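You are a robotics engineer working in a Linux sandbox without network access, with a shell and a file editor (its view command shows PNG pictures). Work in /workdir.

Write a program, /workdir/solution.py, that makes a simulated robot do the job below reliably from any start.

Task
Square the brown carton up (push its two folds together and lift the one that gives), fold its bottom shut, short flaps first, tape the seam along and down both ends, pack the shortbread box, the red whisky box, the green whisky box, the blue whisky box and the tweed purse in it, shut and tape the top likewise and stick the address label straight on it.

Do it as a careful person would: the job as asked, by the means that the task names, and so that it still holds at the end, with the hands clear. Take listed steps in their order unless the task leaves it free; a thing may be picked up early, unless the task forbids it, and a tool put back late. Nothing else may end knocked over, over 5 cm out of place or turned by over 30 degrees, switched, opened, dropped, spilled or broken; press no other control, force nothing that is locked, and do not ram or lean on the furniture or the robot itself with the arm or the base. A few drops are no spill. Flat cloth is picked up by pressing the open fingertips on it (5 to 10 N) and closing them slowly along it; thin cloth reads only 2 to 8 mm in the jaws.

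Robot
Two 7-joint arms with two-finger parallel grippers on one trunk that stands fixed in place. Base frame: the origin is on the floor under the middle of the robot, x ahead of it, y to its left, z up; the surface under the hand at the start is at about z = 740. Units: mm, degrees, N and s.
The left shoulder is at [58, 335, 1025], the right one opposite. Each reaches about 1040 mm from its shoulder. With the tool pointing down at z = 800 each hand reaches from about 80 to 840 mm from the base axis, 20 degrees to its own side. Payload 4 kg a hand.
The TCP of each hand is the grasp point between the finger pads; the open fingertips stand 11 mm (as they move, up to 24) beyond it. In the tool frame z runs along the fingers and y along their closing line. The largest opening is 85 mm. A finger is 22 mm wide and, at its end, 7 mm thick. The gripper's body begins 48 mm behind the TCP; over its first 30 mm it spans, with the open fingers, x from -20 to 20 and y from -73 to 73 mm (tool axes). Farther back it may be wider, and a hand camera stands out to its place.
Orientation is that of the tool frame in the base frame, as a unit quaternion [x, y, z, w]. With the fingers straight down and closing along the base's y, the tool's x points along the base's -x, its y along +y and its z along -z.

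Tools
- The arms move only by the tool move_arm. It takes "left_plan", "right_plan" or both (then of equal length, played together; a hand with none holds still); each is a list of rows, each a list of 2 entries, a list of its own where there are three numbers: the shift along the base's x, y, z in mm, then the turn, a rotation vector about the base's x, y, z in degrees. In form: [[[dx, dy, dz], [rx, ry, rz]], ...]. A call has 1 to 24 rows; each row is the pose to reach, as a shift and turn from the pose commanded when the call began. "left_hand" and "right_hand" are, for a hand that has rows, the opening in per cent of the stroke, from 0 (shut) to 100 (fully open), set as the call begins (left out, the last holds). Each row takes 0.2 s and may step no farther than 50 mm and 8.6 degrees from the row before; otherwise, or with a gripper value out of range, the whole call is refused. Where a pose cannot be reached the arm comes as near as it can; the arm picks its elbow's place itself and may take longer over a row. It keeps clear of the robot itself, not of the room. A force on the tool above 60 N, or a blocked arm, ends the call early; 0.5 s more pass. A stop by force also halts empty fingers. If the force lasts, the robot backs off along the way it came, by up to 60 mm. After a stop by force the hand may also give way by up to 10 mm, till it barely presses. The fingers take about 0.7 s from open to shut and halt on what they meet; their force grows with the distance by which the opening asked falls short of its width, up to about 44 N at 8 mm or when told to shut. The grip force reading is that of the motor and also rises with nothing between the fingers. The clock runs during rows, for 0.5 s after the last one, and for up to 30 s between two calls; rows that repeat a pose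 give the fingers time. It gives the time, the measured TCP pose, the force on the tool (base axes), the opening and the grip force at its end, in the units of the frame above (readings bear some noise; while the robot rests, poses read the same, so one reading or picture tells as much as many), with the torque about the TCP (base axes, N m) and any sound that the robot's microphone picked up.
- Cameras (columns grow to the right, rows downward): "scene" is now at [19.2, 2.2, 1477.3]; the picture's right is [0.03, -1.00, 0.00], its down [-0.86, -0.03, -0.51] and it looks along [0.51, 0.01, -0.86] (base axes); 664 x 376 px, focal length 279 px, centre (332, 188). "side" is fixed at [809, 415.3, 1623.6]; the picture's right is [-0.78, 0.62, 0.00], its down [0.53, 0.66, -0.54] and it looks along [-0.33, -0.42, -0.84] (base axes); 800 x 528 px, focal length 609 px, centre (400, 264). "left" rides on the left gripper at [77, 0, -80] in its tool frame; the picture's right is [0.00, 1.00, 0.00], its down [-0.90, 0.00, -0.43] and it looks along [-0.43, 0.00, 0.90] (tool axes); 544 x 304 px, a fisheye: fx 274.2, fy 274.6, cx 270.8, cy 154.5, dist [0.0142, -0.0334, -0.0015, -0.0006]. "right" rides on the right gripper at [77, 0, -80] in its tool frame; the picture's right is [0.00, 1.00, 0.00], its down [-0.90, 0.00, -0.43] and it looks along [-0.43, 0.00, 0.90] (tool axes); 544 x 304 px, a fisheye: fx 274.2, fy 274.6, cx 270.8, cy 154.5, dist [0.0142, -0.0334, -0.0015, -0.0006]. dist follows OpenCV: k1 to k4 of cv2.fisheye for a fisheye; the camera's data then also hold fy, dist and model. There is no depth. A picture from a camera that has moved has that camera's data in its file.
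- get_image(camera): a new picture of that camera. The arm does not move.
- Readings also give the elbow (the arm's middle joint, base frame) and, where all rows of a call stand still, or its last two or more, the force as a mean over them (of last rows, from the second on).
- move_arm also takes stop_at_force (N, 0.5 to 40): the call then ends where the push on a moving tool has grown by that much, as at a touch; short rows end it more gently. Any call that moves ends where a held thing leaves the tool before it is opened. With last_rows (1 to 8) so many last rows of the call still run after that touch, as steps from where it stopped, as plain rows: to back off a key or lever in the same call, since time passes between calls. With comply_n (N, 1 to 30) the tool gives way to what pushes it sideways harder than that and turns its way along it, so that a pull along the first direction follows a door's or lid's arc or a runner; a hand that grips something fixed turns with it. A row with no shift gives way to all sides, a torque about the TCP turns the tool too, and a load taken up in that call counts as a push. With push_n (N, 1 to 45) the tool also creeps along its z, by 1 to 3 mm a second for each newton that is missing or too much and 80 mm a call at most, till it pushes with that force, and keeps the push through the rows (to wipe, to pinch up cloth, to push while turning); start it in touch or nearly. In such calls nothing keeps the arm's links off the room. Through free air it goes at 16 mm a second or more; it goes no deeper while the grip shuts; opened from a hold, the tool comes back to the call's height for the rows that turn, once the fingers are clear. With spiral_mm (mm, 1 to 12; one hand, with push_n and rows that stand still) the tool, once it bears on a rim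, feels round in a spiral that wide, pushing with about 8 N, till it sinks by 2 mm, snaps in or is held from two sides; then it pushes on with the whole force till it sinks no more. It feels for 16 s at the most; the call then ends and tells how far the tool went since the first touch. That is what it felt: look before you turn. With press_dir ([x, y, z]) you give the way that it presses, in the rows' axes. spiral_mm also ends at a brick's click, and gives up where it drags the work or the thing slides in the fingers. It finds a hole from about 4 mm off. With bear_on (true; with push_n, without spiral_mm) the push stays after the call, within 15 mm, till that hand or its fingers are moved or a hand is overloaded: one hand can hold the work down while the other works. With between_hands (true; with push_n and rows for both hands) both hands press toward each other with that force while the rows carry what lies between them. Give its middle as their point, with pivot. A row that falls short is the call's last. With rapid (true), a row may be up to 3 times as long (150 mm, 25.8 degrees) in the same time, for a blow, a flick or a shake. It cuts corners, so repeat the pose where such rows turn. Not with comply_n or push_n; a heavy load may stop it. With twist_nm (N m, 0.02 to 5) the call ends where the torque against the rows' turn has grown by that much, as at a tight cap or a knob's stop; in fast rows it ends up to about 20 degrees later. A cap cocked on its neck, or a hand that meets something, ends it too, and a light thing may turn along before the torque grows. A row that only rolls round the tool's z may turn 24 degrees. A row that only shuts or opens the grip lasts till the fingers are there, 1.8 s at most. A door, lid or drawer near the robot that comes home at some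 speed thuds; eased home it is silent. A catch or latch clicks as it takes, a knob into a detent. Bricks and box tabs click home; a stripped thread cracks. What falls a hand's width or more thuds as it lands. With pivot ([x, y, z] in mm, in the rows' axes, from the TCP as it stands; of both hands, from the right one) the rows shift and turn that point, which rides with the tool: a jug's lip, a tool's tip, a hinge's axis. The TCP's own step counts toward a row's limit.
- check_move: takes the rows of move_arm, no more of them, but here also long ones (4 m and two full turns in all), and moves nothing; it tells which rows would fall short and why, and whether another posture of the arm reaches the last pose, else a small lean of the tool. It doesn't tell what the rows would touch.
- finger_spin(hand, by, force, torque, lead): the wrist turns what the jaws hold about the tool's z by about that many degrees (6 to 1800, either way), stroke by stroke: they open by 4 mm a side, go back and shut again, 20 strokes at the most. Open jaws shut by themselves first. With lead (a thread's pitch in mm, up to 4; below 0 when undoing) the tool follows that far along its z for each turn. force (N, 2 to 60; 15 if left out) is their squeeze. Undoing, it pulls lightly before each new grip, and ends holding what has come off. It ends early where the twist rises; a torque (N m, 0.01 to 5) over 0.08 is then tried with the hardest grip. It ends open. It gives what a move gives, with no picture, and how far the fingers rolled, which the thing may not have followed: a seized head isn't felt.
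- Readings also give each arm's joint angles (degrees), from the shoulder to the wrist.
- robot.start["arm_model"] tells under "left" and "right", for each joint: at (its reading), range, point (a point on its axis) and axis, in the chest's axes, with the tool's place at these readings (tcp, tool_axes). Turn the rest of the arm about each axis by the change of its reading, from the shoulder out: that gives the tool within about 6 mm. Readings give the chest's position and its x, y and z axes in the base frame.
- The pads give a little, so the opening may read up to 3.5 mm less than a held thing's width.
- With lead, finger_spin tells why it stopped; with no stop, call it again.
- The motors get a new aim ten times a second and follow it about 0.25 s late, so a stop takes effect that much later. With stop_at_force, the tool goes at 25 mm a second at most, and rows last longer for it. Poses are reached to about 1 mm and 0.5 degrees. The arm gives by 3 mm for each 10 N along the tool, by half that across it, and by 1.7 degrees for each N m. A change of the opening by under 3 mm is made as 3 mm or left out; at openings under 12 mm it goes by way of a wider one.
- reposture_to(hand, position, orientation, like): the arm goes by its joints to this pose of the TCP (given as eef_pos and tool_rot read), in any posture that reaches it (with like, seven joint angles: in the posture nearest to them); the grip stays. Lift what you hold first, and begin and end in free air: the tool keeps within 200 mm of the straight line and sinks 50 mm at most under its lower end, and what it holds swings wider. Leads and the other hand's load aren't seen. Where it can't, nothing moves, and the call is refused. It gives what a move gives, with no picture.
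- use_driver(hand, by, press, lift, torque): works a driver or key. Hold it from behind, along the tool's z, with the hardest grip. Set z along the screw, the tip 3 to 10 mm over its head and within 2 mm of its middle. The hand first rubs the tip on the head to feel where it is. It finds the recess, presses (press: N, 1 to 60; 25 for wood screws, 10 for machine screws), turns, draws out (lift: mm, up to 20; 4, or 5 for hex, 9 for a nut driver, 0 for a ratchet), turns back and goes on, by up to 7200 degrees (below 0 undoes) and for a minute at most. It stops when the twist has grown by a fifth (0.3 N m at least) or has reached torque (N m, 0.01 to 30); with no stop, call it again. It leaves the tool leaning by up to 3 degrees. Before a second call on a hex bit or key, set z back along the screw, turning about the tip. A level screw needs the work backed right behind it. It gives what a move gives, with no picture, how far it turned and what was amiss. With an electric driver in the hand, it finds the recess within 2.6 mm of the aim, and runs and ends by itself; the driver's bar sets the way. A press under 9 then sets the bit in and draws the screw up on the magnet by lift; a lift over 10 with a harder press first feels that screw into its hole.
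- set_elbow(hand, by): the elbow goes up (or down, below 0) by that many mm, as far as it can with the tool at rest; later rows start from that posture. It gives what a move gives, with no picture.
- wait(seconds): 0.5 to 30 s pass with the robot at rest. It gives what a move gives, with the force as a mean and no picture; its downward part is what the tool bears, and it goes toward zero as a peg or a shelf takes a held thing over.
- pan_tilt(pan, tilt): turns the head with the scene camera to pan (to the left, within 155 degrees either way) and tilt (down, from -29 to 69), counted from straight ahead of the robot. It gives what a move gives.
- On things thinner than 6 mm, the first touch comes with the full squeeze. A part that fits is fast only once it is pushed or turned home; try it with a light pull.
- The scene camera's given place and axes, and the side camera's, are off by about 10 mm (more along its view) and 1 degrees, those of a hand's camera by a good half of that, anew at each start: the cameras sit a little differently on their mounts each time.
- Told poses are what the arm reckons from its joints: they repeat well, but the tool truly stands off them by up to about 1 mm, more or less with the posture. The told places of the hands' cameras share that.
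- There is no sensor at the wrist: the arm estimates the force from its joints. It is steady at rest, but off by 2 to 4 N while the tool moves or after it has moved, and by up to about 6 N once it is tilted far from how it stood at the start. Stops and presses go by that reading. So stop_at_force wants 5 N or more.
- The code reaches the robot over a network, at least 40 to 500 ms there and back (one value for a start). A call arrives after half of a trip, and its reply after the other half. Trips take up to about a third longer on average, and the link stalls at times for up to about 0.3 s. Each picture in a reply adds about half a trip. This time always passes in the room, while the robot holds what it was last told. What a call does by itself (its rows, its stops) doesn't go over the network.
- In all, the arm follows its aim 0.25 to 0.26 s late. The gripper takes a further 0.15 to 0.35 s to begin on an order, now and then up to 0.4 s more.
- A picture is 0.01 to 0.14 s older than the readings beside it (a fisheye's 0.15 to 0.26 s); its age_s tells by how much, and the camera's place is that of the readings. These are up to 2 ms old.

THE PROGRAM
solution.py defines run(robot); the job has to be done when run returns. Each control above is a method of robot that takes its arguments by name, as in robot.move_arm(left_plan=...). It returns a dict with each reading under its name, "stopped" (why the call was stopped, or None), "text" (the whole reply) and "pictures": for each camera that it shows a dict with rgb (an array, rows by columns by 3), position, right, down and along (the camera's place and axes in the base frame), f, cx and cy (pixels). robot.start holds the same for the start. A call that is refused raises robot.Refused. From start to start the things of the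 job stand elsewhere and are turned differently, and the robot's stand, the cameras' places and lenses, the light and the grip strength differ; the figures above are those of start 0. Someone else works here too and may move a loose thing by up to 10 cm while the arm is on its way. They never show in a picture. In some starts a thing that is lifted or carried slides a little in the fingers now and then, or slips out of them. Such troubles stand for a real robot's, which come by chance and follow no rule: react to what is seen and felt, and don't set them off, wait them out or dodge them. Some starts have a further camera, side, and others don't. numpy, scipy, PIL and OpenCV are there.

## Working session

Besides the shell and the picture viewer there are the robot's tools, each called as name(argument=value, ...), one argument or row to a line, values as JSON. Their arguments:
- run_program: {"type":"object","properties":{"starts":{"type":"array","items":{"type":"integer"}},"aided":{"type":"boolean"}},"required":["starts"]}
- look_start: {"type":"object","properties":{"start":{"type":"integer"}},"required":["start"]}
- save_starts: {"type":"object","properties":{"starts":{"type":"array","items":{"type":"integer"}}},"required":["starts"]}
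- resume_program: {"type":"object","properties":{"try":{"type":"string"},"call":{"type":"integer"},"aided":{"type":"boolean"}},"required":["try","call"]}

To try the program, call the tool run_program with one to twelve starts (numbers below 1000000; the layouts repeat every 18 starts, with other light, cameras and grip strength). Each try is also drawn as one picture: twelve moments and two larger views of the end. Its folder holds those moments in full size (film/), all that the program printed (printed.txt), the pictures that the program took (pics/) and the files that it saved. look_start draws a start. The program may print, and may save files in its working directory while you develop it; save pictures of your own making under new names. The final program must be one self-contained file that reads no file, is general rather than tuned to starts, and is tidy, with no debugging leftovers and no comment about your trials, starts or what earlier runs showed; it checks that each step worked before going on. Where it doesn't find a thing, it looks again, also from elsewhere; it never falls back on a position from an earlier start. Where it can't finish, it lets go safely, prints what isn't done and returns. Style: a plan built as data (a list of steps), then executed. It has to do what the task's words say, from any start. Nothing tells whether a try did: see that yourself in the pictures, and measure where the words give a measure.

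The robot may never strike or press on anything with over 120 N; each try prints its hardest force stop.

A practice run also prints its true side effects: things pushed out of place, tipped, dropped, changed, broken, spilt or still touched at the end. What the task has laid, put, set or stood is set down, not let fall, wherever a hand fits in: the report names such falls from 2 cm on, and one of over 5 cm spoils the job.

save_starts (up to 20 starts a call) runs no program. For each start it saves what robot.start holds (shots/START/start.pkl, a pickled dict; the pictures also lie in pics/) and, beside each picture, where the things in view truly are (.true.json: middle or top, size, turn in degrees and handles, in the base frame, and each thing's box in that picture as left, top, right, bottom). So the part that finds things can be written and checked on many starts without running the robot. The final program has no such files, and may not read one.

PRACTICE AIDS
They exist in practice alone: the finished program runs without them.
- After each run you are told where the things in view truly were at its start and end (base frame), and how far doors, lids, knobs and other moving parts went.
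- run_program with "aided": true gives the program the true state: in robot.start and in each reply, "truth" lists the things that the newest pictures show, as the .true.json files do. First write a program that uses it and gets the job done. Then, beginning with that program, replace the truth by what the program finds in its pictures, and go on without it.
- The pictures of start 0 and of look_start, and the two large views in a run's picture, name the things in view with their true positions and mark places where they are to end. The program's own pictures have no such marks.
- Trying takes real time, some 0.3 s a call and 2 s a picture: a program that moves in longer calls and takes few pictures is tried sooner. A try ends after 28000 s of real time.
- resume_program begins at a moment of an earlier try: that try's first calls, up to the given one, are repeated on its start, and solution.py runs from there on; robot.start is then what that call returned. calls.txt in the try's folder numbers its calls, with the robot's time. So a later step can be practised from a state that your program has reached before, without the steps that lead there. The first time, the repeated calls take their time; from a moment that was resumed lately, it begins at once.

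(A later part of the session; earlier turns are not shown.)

```bash
cd /workdir && sed -n 400,780p src/c_job.py
```

```text
            raise Trouble("the gun does not lie on its back")
        taping = self.rate("right", [over_seam(self.top(), *p) @ GUN_GRIP for p in tape_way(self.top())])[0]
        self.grip(right=42)
        self.travel("right", raised(self.gun @ GUN_GRIP, 90), *self.gun_lift(GUN_GRIP), then=taping[:1])
        self.find_gun(within=25)
        grasp = self.gun @ GUN_GRIP
        self.move(right=[raised(grasp, 60), grasp], step=20)
        self.grip(right=0)
        if abs(self.width("right") - 22) > 4:
            self.grip(right=50)
            raise Trouble("the fingers have missed the gun's handle")
        self.in_hand = GUN_GRIP
        self.load["right"] = [gun_balls(self.in_hand)]
        self.move(right=self.gun_lift(GUN_GRIP), step=14, degrees=5)

    def gun_lift(self, grip):
        """The hand's way up. Held level the gun would droop, so its head stays on the table till it hangs."""
        free = self.room @ flat_pose(min(300, (inv(self.room) @ self.label)[0, 3] - 135), -335, 0, 0)
        way = []
        for part, roll, swing in ((0, 0, 0), (0.4, 14, 10), (0.8, 30, 23), (1, 48, 38), (1, 60, 56)):
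            gun = between(self.gun, free, part) @ pose(rot=turn(X, roll) @ turn(Z, -swing))
            gun[2, 3] = TABLE + 2 + 29 * cos(roll) + 12 * sin(roll)
            way.append(gun @ grip)
        return way + [free @ pose((-20, 50, 110), turn(X, 74) @ turn(Z, -72)) @ grip]

    def return_gun(self):
        self.gun = self.gun_spot.copy()
        way = self.gun_lift(self.in_hand)[::-1]
        self.travel("right", *way)
        self.move(right=way[1:], step=14, degrees=5)
        self.move(right=raised(way[-1], -3), step=2)
        self.load["right"], self.in_hand = [], None
        self.grip(right=42)
        self.move(right=raised(self.aim["right"], 100), step=25)

    def put_gun_away(self):
        if not carry_out(self, "put the gun away", [(Job.take_gun,), (Job.return_gun,)], 3):
            raise Trouble("the gun is not in its place")

    def leave_label_free(self):
        """Chooses a spot for the gun, nearer than its own if need be, that lets a hand get at the label."""
        centres = np.array([[at(p, HAND_BALLS[:, :3]) for p in self.label_path(yaw, 1)] for yaw in LABEL_YAWS])

        def room(gun):
            return min(10, (distance_to(gun_blocks(gun), centres) - HAND_BALLS[:, 3]).min((1, 2)).max())

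        self.gun_spot = max((shifted(self.gun_home, -by * self.room[:3, 0]) for by in (0, 30, 70, 100, 130)), key=room)

    def put_gun_back(self):
        self.gun_spot = self.gun_home
        if self.in_hand is None:
            self.find_gun()
        if self.in_hand is not None or sum(norm(d) for d in difference(self.gun, self.gun_home)) > 42:
            self.put_gun_away()

    def gun_pose(self, *place):
        return over_seam(self.top(), *place) @ self.in_hand

    def roller(self):
        return (inv(self.top()) @ self.tool("right") @ inv(self.in_hand))[[0, 2], 3]

    def holding_path(self, lean, side):
        """The left hand's poses to straddle the seam's near end (3), change to the left flap (4) and leave (1)."""
        straddle = touching(vec(-85, 0, 0), axes(vec(sin(lean), 0, -cos(lean)), -X), -Z, 70)
        hold = touching(vec(0, 55, 0), axes(vec(0, -sin(35), -cos(35)), turn(Z, side) @ -X), -Z)
        return [self.top() @ shifted(p, by) for p, by in (
            (straddle, 80 * Z), (straddle, 40 * Z), (straddle, Z), (straddle, 25 * Z), (straddle, (0, 90, 25)),
            (hold, (0, 20, 25)), (hold, 8 * Z), (hold, (0, 30, 70)))]

    def hold_seam(self):
        lane = [b for p in tape_way(self.top())[-4:] for b in gun_blocks(over_seam(self.top(), *p))]
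        self.holding = min(product((15, 25, 6), (0, -30)),
                           key=lambda c: self.rate("left", self.holding_path(*c), lane=lane)[1][0])
        self.grip(left=70)
        self.travel("left", *self.holding_path(*self.holding), lane=lane)
        self.find_carton(within=15)
        self.move(left=self.holding_path(*self.holding)[1:3], step=10)
        self.move(left=self.aim["left"], hold=5, push_n=18, press_dir=[0, 0, -1], bear_on=True)
        self.upper_flaps()[:] = 90, 90
        self.find_carton(within=40)

    def tape_path(self):
        return [self.gun_pose(*p) for p in tape_way(self.top())]

    def tape_ready(self):
        self.find_carton()
        self.travel("right", *self.tape_path())
        self.find_held_gun()
        slide, droop = difference(GUN_GRIP, self.in_hand)
        if norm(slide) > 12 or norm(droop) > 8:
            self.return_gun()
            raise Moved("the gun has slid in the fingers")

    def roll(self, *places, **options):
        """Takes the roller slowly through places (along, height, pitch)."""
        self.move(right=[self.gun_pose(*p) for p in places], step=5, degrees=3, **options)

    def press_wall(self, along, height, pitch):
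        """Brings the roller against an end wall, till it pushes well or begins to pry the fingers apart.

        Gives the place at which to end a stroke: a weak grip keeps up its push only while it gives way."""
        outward = np.sign(along)
        self.roll((along + 9 * outward, height, pitch), (along + 4 * outward, height, pitch), hold=2)
        self.aim["right"] = self.tool("right")
        free, width = self.force("right"), self.width("right")
        for along in along - outward * vec(3, 6, 9, 12):
            self.roll((along, height, pitch), hold=2)
            push = outward * (self.force("right") - free) @ self.top()[:3, 0]
            print("wall", round(along, 1), round(push, 1), round(self.width("right") - width, 1), self.roller())
            if push > 5.5 or self.width("right") > width + 0.7:
                break
        return along - outward * np.clip(7 - push, 0, 4)

    def tape(self):
        self.find_held_gun()
        self.move(right=[self.tape_path()[1], self.gun_pose(146, -30, 62, 50), self.gun_pose(140, -38, 56)], step=25)
        along = self.press_wall(125, -38, 56)
        self.roll((along, -6, 56), (124, 13, 56), (117, 21, 64), (102, 20, 86), (102, 16, 86), hold=2)
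        press = dict(push_n=float(np.clip(13 + self.force("right")[2], 6, 15)), press_dir=[0, 0, -1])
        self.roll((102, 16, 86), hold=7, **press)
        self.roll((-5, self.roller()[1], 86), hold=2, **press)
        self.hold_flap()
        self.roll((-102, self.roller()[1], 96), hold=2, **press)
        height = self.roller()[1] - 12
        self.roll((-112, height + 14, 104), (-130, height + 12, 115), (-134, height + 8, 140))
        along = self.press_wall(-125, height - 9, 158)
        self.roll((along, height - 44, 158))
        print(self.roller(), self.force("right"), self.width("right"))
        for pitch in (130, 123, 116):
            self.roll((min(along + 1, -116), height - 44, pitch), hold=2)
            if "snap" in self.state["text"]:
                break
        self.move(right=self.tape_path()[-2:], step=12)
        self.move(left=self.holding_path(*self.holding)[7], step=20)

    def hold_flap(self):
        path = self.holding_path(*self.holding)
        self.move(left=path[3], step=15)
        self.move(left=path[4:7], left_width=0)
        self.move(left=raised(path[6], -5), hold=6, push_n=18, press_dir=[0, 0, -1], bear_on=True)

    # ------------------------------------------------------------ packing

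    def in_carton(self, name):
        return distance_to([block(self.carton, -HALF, HALF)], self.things[name][:3, 3]) < 0

    def packing_path(self, name, pick_side, put_side, slant):
        """Poses above a thing, on it, lifted, above the carton and in it."""
        (_, width, height), (lower_at, _, floor), place = GOODS[name], PACKING[name], self.things[name]
        lean, depth = turn(Y, slant[0]), min(19, height - 3 - (width / 2 + 5) * abs(sin(slant[1])))
        grasp = place @ tip_pose(Z * (height / 2 - depth), turn(X, slant[1]) @ axes(-Z, pick_side * X) @ lean, width)
        put = self.top() @ tip_pose(vec(lower_at, 0, floor + height - depth), axes(-Z, put_side * Y) @ lean, width)
        nearer = np.clip(max(place[0, 3] - 670, place[0, 3] - self.room[0, 3] - 380), 0, 80)
        return [shifted(grasp, (-nearer / 4, 0, 180 if self.in_carton(name) else 80)), grasp, shifted(grasp, (-nearer, 0, 200)),
                raised(put, 93 - floor), put]

    def take_thing(self, name):
        if any(self.load.values()):
            return
        self.find_carton()
        self.find_thing(name)

        def paths(hand, *way):
            return {hand: self.packing_path(name, *way)}

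        walls = [] if self.in_carton(name) else self.carton_blocks()
        hands = HANDS[:1 if self.things[name][1, 3] > 100 else 2]
        for slants in ([(0, 0)], [(12, 0), (0, 9), (0, -9)], [(20, 0), (14, 12), (14, -12), (0, 17), (0, -17)]):
            h, *way = self.taken = self.easiest(paths, hands, (1, -1), (1, -1), slants, avoid=walls)
            if self.awkwardness(paths(h, *way), walls) < 150:
                break
        self.park(HANDS[h == "left"])
        self.grip(**{h: GOODS[name][1] + 22})
        self.travel(h, *self.packing_path(name, *way))
        self.find_thing(name, within=25)
        _, grasp, lifted = self.packing_path(name, *way)[:3]
        self.move(**{h: [raised(grasp, 45), grasp]}, step=20)
        self.grip(**{h: GOODS[name][1] - 4})
        print("grip", self.state[h + "_gripper_force"], self.width(h))
        if self.state[h + "_gripper_force"] < 4:
            raise Trouble(f"the fingers have missed the {name}")
        self.load[h] = [vec((35, 0, 20, 30), (-35, 0, 20, 30))]
        self.move(**{h: [raised(grasp, 45), lifted]}, step=30)

    def put_thing(self, name):
        """Lowers a thing into the carton, crosswise, and moves it along, which shoves its neighbour aside."""
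        (_, width, height), (lower_at, shove_to, floor), (h, *way) = GOODS[name], PACKING[name], self.taken
        self.find_carton()
        self.move(**{h: self.packing_path(name, *way)[3]}, step=30)
        self.find_carton(within=15)
        above, put = self.packing_path(name, *way)[3:]
        self.things[name] = self.top() @ pose((lower_at, 0, floor + height / 2), turn(Z, 90))
        self.move(**{h: [above, raised(put, 25)]}, step=30)
        shove = self.top()[:3, 0] * (shove_to - lower_at)
        if shove.any():
            self.move(**{h: [raised(put, 5), shifted(raised(put, 5), shove)]}, step=8)
        self.move(**{h: shifted(raised(put, -6), shove)}, step=3, stop_at_force=6, may_stop=True)
        if self.tool(h)[2, 3] > put[2, 3] + 18:
            raise Trouble(f"the {name} does not go down")
        self.load[h] = []
        self.grip(**{h: width + 8})
        self.move(**{h: raised(self.aim[h], 93 - floor)}, step=30)
        upper_face = product(shove_to + vec(-12, -6, 0, 6, 12), range(-36, 37, 6), [floor + height])
        if self.shows_colour(name.split()[0], at(self.top(), list(upper_face))) < 0.12:
            raise Trouble(f"the {name} is not in the carton")
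        del self.things[name]

    # ------------------------------------------------------------ the label

    def label_path(self, yaw, side):
        grasp = self.label @ label_grip(yaw, side)
        return [raised(grasp @ pose(-50 * Z), 70), grasp @ pose(-45 * Z), grasp @ pose(-22 * Z), grasp]

    def take_label(self):
        if self.load["right"]:
            return
        self.find_label()
        for yaws in (LABEL_YAWS[:-1], LABEL_YAWS):
            choice = self.easiest(lambda *way: {"right": self.label_path(*way)}, yaws, (1, -1))
            if self.awkwardness({"right": self.label_path(*choice)}) < 120:
                break
        self.grip(right=24)
        self.travel("right", *self.label_path(*choice))
        self.find_label(within=20)
        _, ready, _, grasp = self.label_path(*choice)
        self.move(right=ready, step=15)
        self.move(right=grasp, step=8)
        self.grip(right=0)
        self.label_grip = label_grip(*choice)
        self.move(right=[raised(grasp, 20), raised(grasp, 80)], step=6)
        self.load["right"] = [vec((0, 0, 60, 60))]

    def stick_label(self):
        self.find_carton()

        def target(yaw):
            return self.top() @ pose(rot=turn(Z, yaw)) @ pose((0, 35, 0))

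        def paths(yaw):
            return {"right": [target(yaw) @ pose((along - 42, 0, height), turn(Y, dip)) @ pose(42 * X) @ self.label_grip
                              for along, height, dip in ((14, 115, 0), (14, 58, 8), (7, 27, 22))]}

        def pads(along, height, side):
            label = target(yaw)
            rot = axes(-label[:3, 0] * sin(15) - Z * cos(15), side * label[:3, 0])
            return touching(at(label, (along, -2, height)), rot, -Z, 36)

        yaw, = self.easiest(paths, (0, 180))
        side, = self.easiest(lambda s: {"left": [pads(130, 90, s), pads(40, 0, s), pads(-50, 0, s)]}, (1, -1))
        press = dict(push_n=12, press_dir=[0, 0, -1])
        self.grip(left=36)
        self.travel("left", pads(130, 90, side), pads(40, 0, side), pads(-50, 0, side))
        self.travel("right", *paths(yaw)["right"])
        self.find_carton(within=30)
        self.load["right"] = []
        _, low, laid = paths(yaw)["right"]
        self.move(right=low, step=15)
        self.move(right=laid, step=4)
        self.move(left=[pads(44, 40, side), pads(44, 6, side)], step=20)
        self.move(left=pads(44, 2, side), hold=6, bear_on=True, **press)
        self.grip(right=14)
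        self.move(right=laid @ pose((0, 0, -60)), step=6)
        self.move(right=raised(laid @ pose((0, 0, -90)), 60))
        for along in (*np.linspace(34, -50, 9), 52):
            self.move(left=[raised(self.aim["left"], 12), pads(along, 10, side), pads(along, 2, side)], step=10)
            self.move(left=self.aim["left"], hold=8, **press)
        self.move(left=raised(self.aim["left"], 100), step=20)
        self.label_spot = target(yaw)

    # ------------------------------------------------------------ mishaps

    def back_off(self):
        """Lifts the hands clear after a mishap, with what they still hold."""
        for h in HANDS:
            if self.load[h] and (self.state[h + "_gripper_force"] < 4 or self.in_hand is not None and self.width(h) < 10):
                self.load[h], self.in_hand = [], None
            self.aim[h] = self.tool(h)
            self.move(**{h: raised(self.aim[h], np.clip(TABLE + 260 - self.aim[h][2, 3], 0, 200))}, step=15, may_stop=True)

    def let_go(self):
        """Puts down what is held and takes the hands away."""
        if self.in_hand is not None:
            self.return_gun()
        for h in HANDS:
            if self.load[h]:
                down = TABLE + 25 - self.aim[h][2, 3]
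                self.move(**{h: raised(self.aim[h], down)}, stop_at_force=8, may_stop=True)
                self.load[h] = []
                self.grip(**{h: self.width(h) + 12})
        self.back_off()
        self.park(*HANDS)


def label_grip(yaw, side):
    """The hand's pose on the label's near left corner; the label's x runs along it, away from the robot."""
    ahead = turn(Z, yaw) @ vec(cos(6), 0, -sin(6))
    return tip_pose(vec(-42, 16, -1), axes(ahead, side * np.cross(Z, ahead)))


def gun_blocks(gun):
    return [block(gun, (-295, 24, -29), (-160, 45, 20)), block(gun, (-60, -12, -29), (12, 50, 29)),
            block(gun, (-158, 35, -29), (-50, 85, 29)), block(gun, (-135, 8, -29), (-75, 112, 29))]


def gun_balls(grip):
    balls = vec((0, 4, 0, 30), (-50, 30, 0, 36), (-104, 60, 0, 58), (-235, 34, 0, 18), (-283, 34, 0, 18))
    return np.c_[at(inv(grip), balls[:, :3]), balls[:, 3]]


def over_seam(top, along, height, pitch, aside=0):
    """The gun's pose with its roller at this place over the seam, along which it runs towards the robot."""
    return pose(at(top, (along, -aside, height)), axes(-top[:3, 1], -top[:3, 0] * cos(pitch) - Z * sin(pitch)))


def tape_way(top):
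    """The roller's places, roughly: beside the carton, up its far wall, along the seam, down the near wall and away."""
    table = TABLE - top[2, 3]
    return [(30, table + 165, 85, 135), (138, table + 135, 72, 112), (140, -38, 56), (125, 14, 56), (102, 14, 86),
            (-5, 12, 86), (-108, 12, 100), (-134, -9, 158), (-122, -46, 158), (-142, -40, 120), (-140, 40, 110)]


GUN_GRIP = pose((-184, 34.5, -1), axes(vec(-sin(20), 0, -cos(20)), -X))
PACKING = {  # counted from the middle of the top: where along the seam a thing goes down, where it ends, its floor
    "shortbread box": (-35, -35, -100.5), "red whisky box": (32, -16, -104), "green whisky box": (39, 39, -100.5),
    "blue whisky box": (-38, -38, -65), "tweed purse": (30, 30, -65)}
LABEL_YAWS = (-20, -30, -45, -60, -75)  # the directions in which a hand may come to the label
TAPING = [(Job.take_gun,), (Job.tape_ready,), (Job.hold_seam,), (Job.tape,), (Job.put_gun_away,), (Job.check_tape,)]

PLAN = [  # steps, each with its actions; a step that goes wrong is begun again
    ("find the things", (Job.survey,)),
    ("square the carton up", (Job.lay_flat,), (Job.square_up,), (Job.check_square,)),
    ("turn its bottom up", (Job.roll_over, 90, (20, 27, 35, 45), (-45, -30, -15, -5))),
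    ("fold the short bottom flaps", (Job.bend, False, (0, 100), 1), (Job.check_flaps, 50, 0)),
    ("crease them", (Job.bend, False, (0, 152), 20), (Job.check_flaps, 89, 0)),
    ("turn the bottom seam lengthwise", (Job.place_for_tape, (65, 80), 20)),
    ("fold the long bottom flaps", (Job.bend, True, (0, 91), 8), (Job.check_flaps, 89, 53)),
    ("tape the bottom", *TAPING),
    ("lay the carton on its side", (Job.roll_over, -90, (20, 27, 35), (-75, -60, -45))),
    ("stand it upright", (Job.roll_over, -90, (20, 27, 35, 42), (-85, -75, -60), 8)),
    ("spread the long top flaps", (Job.bend, True, (0, -60), 4), (Job.check_flaps, 0, -33)),
    *[(f"pack the {name}", (Job.take_thing, name), (Job.put_thing, name)) for name in GOODS],
    ("fold the top shut", (Job.shut_top,), (Job.check_flaps, 75, 53)),
    ("turn the top seam lengthwise", (Job.place_for_tape, (50, 65), 10)),
    ("tape the top", (Job.leave_label_free,), *TAPING),
    ("turn the parcel for the label", (Job.place_for_label,)),
    ("stick the label on", (Job.take_label,), (Job.stick_label,)),
    ("put the gun back", (Job.put_gun_back,)),
    ("check the label", (Job.check_label,)),
]


def carry_out(job, step, actions, tries=4):
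    for _ in range(tries):
        try:
            for action, *arguments in actions:
                action(job, *arguments)
            return True
        except Moved as news:
            print(f"{step}: {news}")
        except (Trouble, job.robot.Refused) as trouble:
            print(f"{step}: {trouble}")
            job.back_off()
    return False


def run(robot):
    job = Job(robot)
    for k, (step, *actions) in enumerate(PLAN):
        if not carry_out(job, step, actions):
            carry_out(job, "let go", [(Job.let_go,)], 2)
            print("Not done:", "; ".join(step for step, *_ in PLAN[k:]))
            return
    print("The parcel is packed, taped and labelled.")
```

```bash
cd /workdir && cat src/b_vision.py
```

```text
# ---------------------------------------------------------------- finding the things

class Senses(Arms):
    """Knows where the things are, from the pictures."""

    def __init__(self, robot):
        super().__init__(robot)
        self.mounts = {c: np.eye(4) for c in CAMERAS}  # how each camera sits off its told place
        self.gains = {c: np.ones(3) for c in CAMERAS}
        self.room = flat_pose(200, 0, 0)  # the middle of the table's front edge; till it is seen, as near as may be
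        self.flat = self.carton = self.gun = self.label = self.in_hand = None
        self.gun_home = self.gun_spot = None  # where the gun lay at first, and where it is to be put down
        self.label_spot = None  # where the label has been stuck on
        self.things = {}
        self.flaps = np.zeros((2, 2))  # of the bottom and the top, the angles of the short and the long flaps
        self.corner = 90
        self.missed = False  # whether the last look with the hands poised found nothing

    def view(self, camera, loaded=True):
        balls = []
        for h in HANDS:
            extra = [vec(*[(0, side * (self.width(h) / 2 + out), z, radius) for side in (1, -1)
                           for out, z, radius in ((5, 10, 19), (8, -12, 21), (22, -36, 25))])] + self.load[h] * loaded
            arm = np.c_[arm_balls(h, self.joints(h), extra)]
            balls += [arm[22:]] if h == camera else [arm[:10], arm[12:]]
        picture = self.robot.get_image(camera=camera)["pictures"][camera]
        return View(camera, picture, np.vstack(balls), self.mounts[camera], self.gains[camera])

    def look(self, loaded=True):
        return [self.view(camera, loaded) for camera in CAMERAS]

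    def look_round(self, *pans):
        views = []
        for pan in (*pans, 0):
            self.robot.pan_tilt(pan=pan, tilt=58)
            views.append(self.view("scene"))
        return views

    def look_from(self, target, *choices):
        """A view down on a target, by the hand and from the height, direction and slant that suit the arms best."""
        def paths(hand, height, yaw, slant=0.4):
            ahead = turn(Z, yaw * SIDE[hand]) @ X
            return {hand: [viewpoint(target + (Z - slant * ahead) * height, target, -ahead)]}

        (hand, path), = paths(*self.easiest(paths, *choices)).items()
        self.park(HANDS[hand == "left"])
        self.travel(hand, *path)
        return self.view(hand)

    def upper_flaps(self):
        """The angles of the short and the long flaps at the end that is up."""
        return self.flaps[int(self.carton[2, 2] > 0)]

    def top(self):
        """The middle of the upper face as it is with the flaps shut; x runs along the seam."""
        return flat_pose(*self.carton[:2, 3], wrap(yaw_of(self.carton), 180), self.carton[2, 3] + HALF[2] + CARD)

    def carton_at(self, place, skew=0, *bends):
        flaps = self.flaps[:, [1, 0, 1, 0]]
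        flaps[int(place[2, 2] > 0), :len(bends)] += bends
        return carton_shape(place, flaps, self.corner + skew)

    def others(self, name):
        """The blocks of everything that may hide this thing."""
        shapes = {n: box_shape(n, place) for n, place in self.things.items()}
        if self.carton is not None:
            shapes["carton"] = self.carton_at(self.carton)
        if self.gun is not None and self.in_hand is None:
            shapes["tape gun"] = {None: gun_blocks(self.gun)}
        if self.label is not None:
            shapes["label"] = label_shape(self.label)
        return [b for n, shape in shapes.items() if n != name for b in blocks_of(shape)]

    def locate(self, name, views, shape_at, guesses, spread=(), step=12):
        """The best fit of a shape from any of the guesses: its place and further parameters, or None."""
        best, least = None, 0.55
        for guess in guesses:
            if least > 0.8 and norm((guess - best[0])[:3, 3]) + norm(difference(guess, best[0])[1]) < 15:
                break
            values, share, doubt = fit(views, lambda v: shape_at(moved(guess, v), *v[3:]), (20, 20, 10, *spread),
                                       self.others(name), step=step)
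            self.note(name, moved(guess, values), values, share, doubt)
            if share > least and doubt[:3].max() < 5:
                best, least = (moved(guess, values), values[3:]), share + 0.05
        return best

    def note(self, *args):
        pass

    def anywhere(self, views, shape_at, rest, period=360):
        """Likely places of a thing that rests like this on the free part of the table."""
        return search(views, shape_at, self.room @ pose(280 * X) @ rest, (288, 480), range(0, period, 12), 12, 4)

    def find(self, name, shape_at, old, within, spread=(), rests=()):
        """Looks for a thing near its old place, and then from elsewhere and everywhere.

        With within, the hands are poised for it and stay so; the thing may then have moved by that much."""
        views = self.look()
        for attempt in range(4):
            guesses = [old] + search(views, shape_at, old, (120, 120), range(-48, 49, 12), count=4)
            if attempt > 1:
                for rest in rests or [pose(Z * (old[2, 3] - TABLE), old[:3, :3])]:
                    guesses += self.anywhere([views[1], views[-1]], shape_at, rest)
            found = self.locate(name, views, shape_at, guesses, spread)
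            if within:
                self.missed = not found and not self.missed
                found = found or (old, np.zeros(len(spread)))
                if self.missed or sum(norm(d) for d in difference(old, found[0])) > within:
                    old[:] = found[0]
                    raise Moved(f"the {name} has moved")
            if found:
                return found
            free = [h for h in HANDS if not self.load[h]]
            self.park(*free)
            views = self.look_round(20 * (-1) ** attempt) + [self.view(h) for h in HANDS]
            if attempt:
                views.append(self.look_from(old[:3, 3], free, [260 + 40 * attempt], (0, -45, 45)))
        raise Trouble(f"the {name} is not to be seen")

    def find_flat(self, within=None):
        self.flat = self.find("flat carton", flat_shape, self.flat, within)[0]

    def find_gun(self, within=None):
        self.gun = self.find("tape gun", gun_shape, self.gun, within, rests=GUN_RESTS)[0]

    def find_label(self, within=None):
        self.label = self.find("label", label_shape, self.label, within)[0]

    def find_thing(self, name, within=None):
        self.things[name] = self.find(name, lambda place: box_shape(name, place), self.things[name], within)[0]

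    def find_carton(self, within=None):
        self.carton, values = self.find("carton", self.carton_at, self.carton, within, (2, 10, 10, 10, 10))
        self.corner += values[0]

    def find_held_gun(self):
        def grip(v):
            return pose((v[1], 0, v[2])) @ self.in_hand @ pose(rot=turn(Y, v[0]))

        views, tool, fits = self.look(loaded=False), self.tool("right"), []
        for guess in vec((0, 0, 0), (-12, -6, 0), (0, -20, 0), (-25, -10, 0), (-45, -15, 0)):
            values, share, doubt = fit(views, lambda v: gun_shape(tool @ inv(grip(guess + v))), (8, 5, 2),
                                       self.others("tape gun"), step=6)
            self.note("held gun", tool @ inv(grip(guess + values)), guess + values, share, doubt)
            fits.append((share - 0.04 * guess.any(), grip(guess + values)))
            if share > 0.7:
                break
        self.in_hand = max(fits, key=lambda f: f[0])[1]
        self.load["right"] = [gun_balls(self.in_hand)]

    def balance(self, views):
        """Evens out the cameras' colours, by the green of the table."""
        points = vec(*product(range(390, 700, 12), range(-700, 700, 12), [TABLE]))
        for camera in CAMERAS:
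            rgb = np.concatenate([v.sample(v.rgb, points) for v in views if v.name == camera])
            green = (rgb[:, 1] - rgb[:, 0]) / (rgb.sum(1) + 30)
            gain = TABLE_COLOUR / np.median(rgb[green > np.percentile(green, 70)], 0)
            self.gains[camera] *= gain
            for view in views:
                view.rgb *= np.float32(gain if view.name == camera else 1)

    def first_sight(self, name, views, shape_at, height, period):
        for pan in (0, 20, -20):
            views = self.look_round(pan) + views if pan else views
            found = self.locate(name, views, shape_at, self.anywhere(views[:1], shape_at, pose(Z * height), period))
            if found:
                return found[0]
        raise Trouble(f"the {name} is not to be seen")

    def calibrate(self, views):
        """Finds how the cameras sit on their mounts, from views of the flat carton."""
        def shape_of(v):
            for camera, change in zip(CAMERAS, v[3:].reshape(3, 6)):
                self.mounts[camera][:] = pose(change[:3], Rotation.from_rotvec(np.radians(change[3:])).as_matrix())
            return flat_shape(moved(self.flat, v))

        spread = [30, 30, 5] + [8, 8, 14, 0.8, 0.8, 0.8] + [4, 4, 8, 0.4, 0.4, 0.4] * 2
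        values, share, doubt = fit(views, shape_of, spread, [], (40, 20, 8, 3, 3))
        shape_of(values)
        self.flat = moved(self.flat, values)
        self.note("flat carton", self.flat, values, share, doubt)
        if share < 0.7:
            raise Moved("the cameras disagree about the flat carton")

    def fit_room(self, views, room):
        values, share, _ = fit(views, lambda v: table_shape(moved(room, v)), (50, 200, 5), [], (150, 60, 25, 10), 30)
        return moved(room, values), share

    def survey(self):
        self.park(*HANDS)
        views = self.look_round(25, -25)[::-1] + [self.view(h) for h in HANDS]
        self.balance(views)
        room, = search(views, table_shape, flat_pose(300, 0, 0), (200, 0), range(-21, 22, 3), 20, 1)
        self.room = max((self.fit_room(views, room @ pose(Y * aside)) for aside in range(-240, 241, 80)), key=lambda r: r[1])[0]
        flat = self.first_sight("flat carton", views[:1], flat_shape, 0, 360)

        def slots(frame):
            lines = [at(frame, [(s, t, 11) for t in (-115, -100, -85, -70, 70, 85, 100, 115)]) for s in range(28, 53, 3)]
            light = [views[0].read(views[0].rgb, views[0].project(line)[None]).mean() for line in lines]
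            return min(light[2:-2]) / (light[0] + light[-1])

        self.flat = min(flat, flat @ pose(SHORT * X, turn(Z, 180)), key=slots)
        views += [self.look_from(at(self.flat, X * SHORT / 2), [h], [height], yaws)
                  for h in HANDS for height, *yaws in ((320, 0), (200, 90), (280, 180, 165, -165))]
        self.park(*HANDS)
        self.calibrate(views)
        self.room = self.fit_room(views, self.room)[0]
        views = self.look_round(15, -15)[::-1] + [self.view(h) for h in HANDS]
        self.gun = self.first_sight("tape gun", views, gun_shape, 29, 360)
        self.gun_home = self.gun_spot = self.gun.copy()
        label = self.first_sight("label", views, label_shape, 75, 180)
        self.label = moved(label, (0, 0, 180 * (label[:3, 0] @ self.room[:3, 0] < 0)))
        for name, size in GOODS.items():
            self.things[name] = self.first_sight(name, views, lambda place: box_shape(name, place), size[2] / 2, 180)

    def check_square(self):
        standing, self.carton = self.carton, None
        if not self.locate("carton", self.look(), self.carton_at, [standing, standing @ pose(25 * X)], (5,)):
            self.park(*HANDS)
            if self.locate("flat carton", self.look(), flat_shape, [self.flat]):
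                raise Trouble("the carton has not opened")
        self.carton = standing
        self.find_carton()
        if abs(self.corner - 90) > 18:
            raise Trouble("the carton does not stand square")

    def check_flaps(self, short, long):
        """Makes sure that the upper flaps now stand at these angles rather than as before."""
        views, flaps, shares = self.look(), self.upper_flaps(), []
        before = flaps.copy()
        for flaps[:] in (before, (short, long)):
            shares.append(fit(views, lambda v: self.carton_at(moved(self.carton, v), *v[3:]), (20, 20, 10, 2, 5, 5, 5, 5),
                              self.others("carton"))[1])
        print("flaps", np.round(100 * vec(*shares)))
        if shares[1] < shares[0] - 0.05:
            flaps[:] = before
            raise Trouble("the flaps have not stayed as they were bent")

    def tape_shown(self, views, along, height):
        """By how much the carton is more orange on the seam's line than beside it; nan if no view shows it."""
        walls, excess = blocks_of(self.carton_at(self.carton)), [np.nan]
        for view in views:
            on, beside = (view.sample(view.hues() @ np.float32((1, -1)), at(self.top(), list(product(
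                [along], np.r_[asides, -asides], height + vec(-3, 0, 3)))), walls) for asides in (vec(6, 10, 14), vec(34, 39, 44)))
            if min(len(on), len(beside)) > 5:
                excess.append(np.median(on) - np.median(beside))
        return np.fmax.reduce(excess)

    def check_tape(self):
        self.find_carton()
        self.grip(left=85, right=85)
        far_end = at(self.top(), (135, 0, -20))
        views = self.look() + [self.look_from(far_end, HANDS, [165], (180, 150, -150), (0.45, 0.3))]
        marks = [*product([-116], (-42, -30, -18)), *product(range(-96, 97, 16), [5])]
        in_light = vec(*[self.tape_shown(views, *mark) for mark in marks])
        in_shade = vec(*[self.tape_shown(views, 116, height) for height in (-16, -24, -32)])
        print("tape", np.round(in_light), in_shade)
        if (in_light < 5).any() or in_shade.mean() < 1.6:
            raise Trouble("the tape does not cover the seam and both ends")

    def shows_colour(self, colour, points):
        """The share of these points at which the cameras see a colour."""
        walls = blocks_of(self.carton_at(self.carton))
        share = np.r_[0, *[v.sample(v.likeness(colour), points, walls) for v in self.look()]].mean()
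        print(colour, round(100 * share))
        return share

    def check_label(self):
        self.label = self.label_spot
        self.park(*HANDS)
        self.find_carton()
        self.find_label()
        on_top = inv(self.top()) @ self.label
        print("label", on_top[:3, 3], wrap(yaw_of(on_top), 180))
        if abs(wrap(yaw_of(on_top), 180)) > 4:
            raise Trouble("the label is not straight")
```

```bash
cd /workdir && tail -30 runs/066_start5/log.txt | cut -c1-260; cat runs/066_start5/printed.txt | tail -20
```

```text
  fit 78 tape gun 594,-334,769 y-3 v0,-9,0 82% d[0.8 1.3 0.4]
  rate right 10000
79 l466,346,964 F0,0,0 w34 r440,-83,952 F0,0,-1 w40 Bb0 Bt0 Bw88 C[450,66,742]y-94t0 Lw92 Rb0 Rt0 Rw92 s[559,240,758]y-25t0 t[674,221,752]y-114t0 w[352,294,758]y-94t0 w[422,296,758]y-92t0 w[638,70,758]y-131t0  q -56,36,-53,96,-2,66,-78 -31,39,-72,109,22,41,-48
  rate right 68
80 l466,346,964 F1,-1,0 w34 r680,-120,977 F-2,-1,0 w40 Bt0 C[450,66,742]y-94t0 Lb0 Lt1 Lw92 Rt0 s[559,240,758]y-25t0 t[674,221,752]y-114t0 w[352,294,758]y-94t0 w[422,296,758]y-92t0 w[638,70,758]y-131t0  q -56,36,-53,96,-2,66,-78 -11,33,-30,104,85,-5,-31
81 l466,346,964 F2,0,0 w34 r412,-289,858 F0,0,0 w40 C[450,66,742]y-94t0 G[455,-274,769]y-5t0 Lw92 s[559,240,758]y-25t0 t[674,221,752]y-114t0 w[352,294,758]y-94t0 w[422,296,758]y-92t0 w[638,70,758]y-131t0  q -56,36,-53,96,-2,66,-78 18,35,20,101,167,-66,5
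  fit 84 tape gun 593,-336,769 y-4 v0,-3,-1 86% d[1.1 1.8 0.5]
85 l466,346,964 F2,0,0 w34 r412,-288,768 F-2,-2,3 w40 C[450,66,742]y-94t0 G[458,-274,769]y-5t0 Lw92 s[559,240,758]y-25t0 t[674,221,752]y-114t0 w[352,294,758]y-94t0 w[422,296,758]y-92t0 w[638,70,758]y-131t0  q -56,36,-53,96,-2,66,-78 19,46,22,104,159,-55,11
86 l466,346,964 F1,0,0 w34 r412,-288,767 F0,-1,2 w22 C[450,66,742]y-94t0 G[458,-275,769]y-5t0 Lw92 s[559,240,758]y-25t0 t[674,221,752]y-114t0 w[352,294,758]y-94t0 w[422,296,758]y-92t0 w[638,70,758]y-131t0  q -56,36,-53,96,-2,66,-78 19,46,22,105,159,-55,11
87 l466,346,964 F1,0,0 w34 r484,-227,965 F-4,-2,-4 w22 C[450,66,742]y-94t0 G[518,-244,936]y-42t66 Lb0 Lt1 Lw92 Rt0 s[559,240,758]y-25t0 t[674,221,752]y-114t0 w[352,294,758]y-94t0 w[422,296,758]y-92t0 w[638,70,758]y-131t0  q -56,36,-53,96,-2,66,-78 -22,54,4,96,
88 l466,346,964 F1,0,0 w34 r501,-220,1028 F-4,-3,-4 w22 C[450,66,742]y-94t0 G[530,-234,993]y-45t74 Lb0 Lt1 Lw92 s[559,240,758]y-25t0 t[674,221,752]y-114t0 w[352,294,758]y-94t0 w[422,296,758]y-92t0 w[638,70,758]y-131t0  q -56,36,-53,96,-2,66,-78 -27,52,-5,97,11
  rate right 89
89 l466,346,964 F1,-1,0 w34 r501,-220,1028 F-5,-3,-3 w22 C[450,66,742]y-94t0 G[531,-234,992]y-44t74 Lb0 Lt1 Lw92 s[559,240,758]y-25t0 t[674,221,752]y-114t0 w[352,294,758]y-94t0 w[422,296,758]y-92t0 w[638,70,758]y-131t0  q -56,36,-53,96,-2,66,-78 -21,52,5,97,10
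90 l466,346,964 F1,-1,0 w34 r413,-237,800 F-2,0,-2 w22 C[450,66,742]y-94t0 G[459,-228,803]y-8t19 Lw92 Rb0 Rw92 s[559,240,758]y-25t0 t[674,221,752]y-114t0 w[352,294,758]y-94t0 w[422,296,758]y-92t0 w[638,70,758]y-131t0  q -56,36,-53,96,-2,66,-78 4,44,10,102,151,
91 l466,346,964 F1,-1,0 w34 r454,-274,770 F-4,0,-2 w22 C[450,66,742]y-94t0 G[492,-246,771]y16t1 s[559,240,758]y-25t0 t[674,221,752]y-114t0 w[352,294,758]y-94t0 w[422,296,758]y-92t0 w[638,70,758]y-131t0  q -56,36,-53,96,-2,66,-78 26,50,27,95,162,-60,24
92 l466,346,964 F1,-1,0 w34 r454,-274,768 F-6,-2,2 w22 C[450,66,742]y-94t0 G[492,-245,769]y17t0 Lw92 s[559,240,758]y-25t0 t[674,221,752]y-114t0 w[352,294,758]y-94t0 w[422,296,758]y-92t0 w[638,70,758]y-131t0  q -56,36,-53,96,-2,66,-78 28,50,30,96,159,-60,27
93 l466,346,964 F1,-1,0 w34 r454,-274,768 F-2,-2,0 w42 C[450,66,742]y-94t0 G[492,-246,769]y17t0 Lw92 s[559,240,758]y-25t0 t[674,221,752]y-114t0 w[352,294,758]y-94t0 w[422,296,758]y-92t0 w[638,70,758]y-131t0  q -56,36,-53,96,-2,66,-78 28,50,30,96,159,-61,27
94 l466,346,964 F1,-1,0 w34 r455,-274,868 F-2,0,0 w42 C[450,66,742]y-94t0 G[492,-246,769]y17t0 Lw92 s[559,240,758]y-25t0 t[674,221,752]y-114t0 w[352,294,758]y-94t0 w[422,296,758]y-92t0 w[638,70,758]y-131t0  q -56,36,-53,96,-2,66,-78 30,41,34,92,163,-73,24
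  rate left 2
95 l724,396,1227 F-1,1,-1 w34 r456,-275,868 F-1,-3,2 w42 C[450,66,742]y-94t0 G[492,-246,769]y17t0 s[559,240,758]y-25t0 t[674,221,752]y-114t0 w[352,294,758]y-94t0 w[422,296,758]y-92t0 w[638,70,758]y-131t0  q -68,37,-80,98,-66,-5,-58 30,41,34,92,164,-74,24
96 l330,400,1080 F1,0,0 w34 r456,-275,868 F0,-1,3 w42 C[450,66,742]y-94t0 G[492,-246,769]y17t0 s[559,240,758]y-25t0 t[674,221,752]y-114t0 w[352,294,758]y-94t0 w[422,296,758]y-92t0 w[638,70,758]y-131t0  q -87,34,-113,103,-149,-92,-30 30,41,34,92,163,-74,24
  rate right 2
97 l330,400,1080 F1,0,0 w34 r635,-230,963 F-4,0,-1 w42 C[450,66,742]y-94t0 G[492,-246,769]y17t0 Rt0 Rw92 s[559,240,758]y-25t0 t[674,221,752]y-114t0 w[352,294,758]y-94t0 w[422,296,758]y-92t0 w[638,70,758]y-131t0  q -87,34,-113,103,-149,-92,-30 23,23,26,111,108,
98 l330,400,1080 F1,0,0 w34 r648,-379,957 F-2,0,-2 w42 C[450,66,742]y-94t0 s[559,240,758]y-25t0 t[674,221,752]y-114t0 w[352,294,758]y-94t0 w[422,296,758]y-92t0 w[638,70,758]y-131t0  q -87,34,-113,103,-149,-92,-30 -26,29,-37,107,72,28,79
99 l330,400,1080 F1,0,0 w34 r330,-400,1080 F0,0,0 w42 C[450,66,742]y-94t0 s[559,240,758]y-25t0 t[674,221,752]y-114t0 w[352,294,758]y-94t0 w[422,296,758]y-92t0 w[638,70,758]y-131t0  q -87,34,-113,103,-149,-92,-30 -85,36,-114,103,32,93,148
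  fit 102 tape gun 642,-252,769 y18 v-1,5,2 75% d[0.8 1.5 0.4]
  easiest 1202:['right',1,-85] 1228:['right',-1,-85] 10000:['left',-1,-85] 10000:['left',1,-85]
103 l330,400,1080 F1,0,0 w34 r330,-400,1080 F0,0,1 w60 C[450,66,742]y-94t0 s[559,240,758]y-25t0 t[674,221,752]y-114t0 w[352,294,758]y-94t0 w[422,296,758]y-92t0 w[638,70,758]y-131t0  q -87,34,-113,103,-149,-92,-30 -85,36,-114,103,32,93,148
  rate right 1202
gun 102 [ 641.9 -251.5  769. ] [0. 0. 1.] 18 []
Traceback (most recent call last):
  File "solution.py", line 1903, in run
    if CFG.get('pre'): exec(open(CFG['pre']).read(), {**globals(), 'job': job})
                       ~~~~^^^^^^^^^^^^^^^^^^^^^^^^^^^^^^^^^^^^^^^^^^^^^^^^^^^^
  File "<string>", line 5, in <module>
  File "solution.py", line 1349, in tip_gun
    self.travel(h, *paths(*choice)[h])
    ~~~~~~~~~~~^^^^^^^^^^^^^^^^^^^^^^^
  File "solution.py", line 429, in travel
    raise Trouble(f"the {hand} arm finds no way")
<run_path>.Trouble: the right arm finds no way
```

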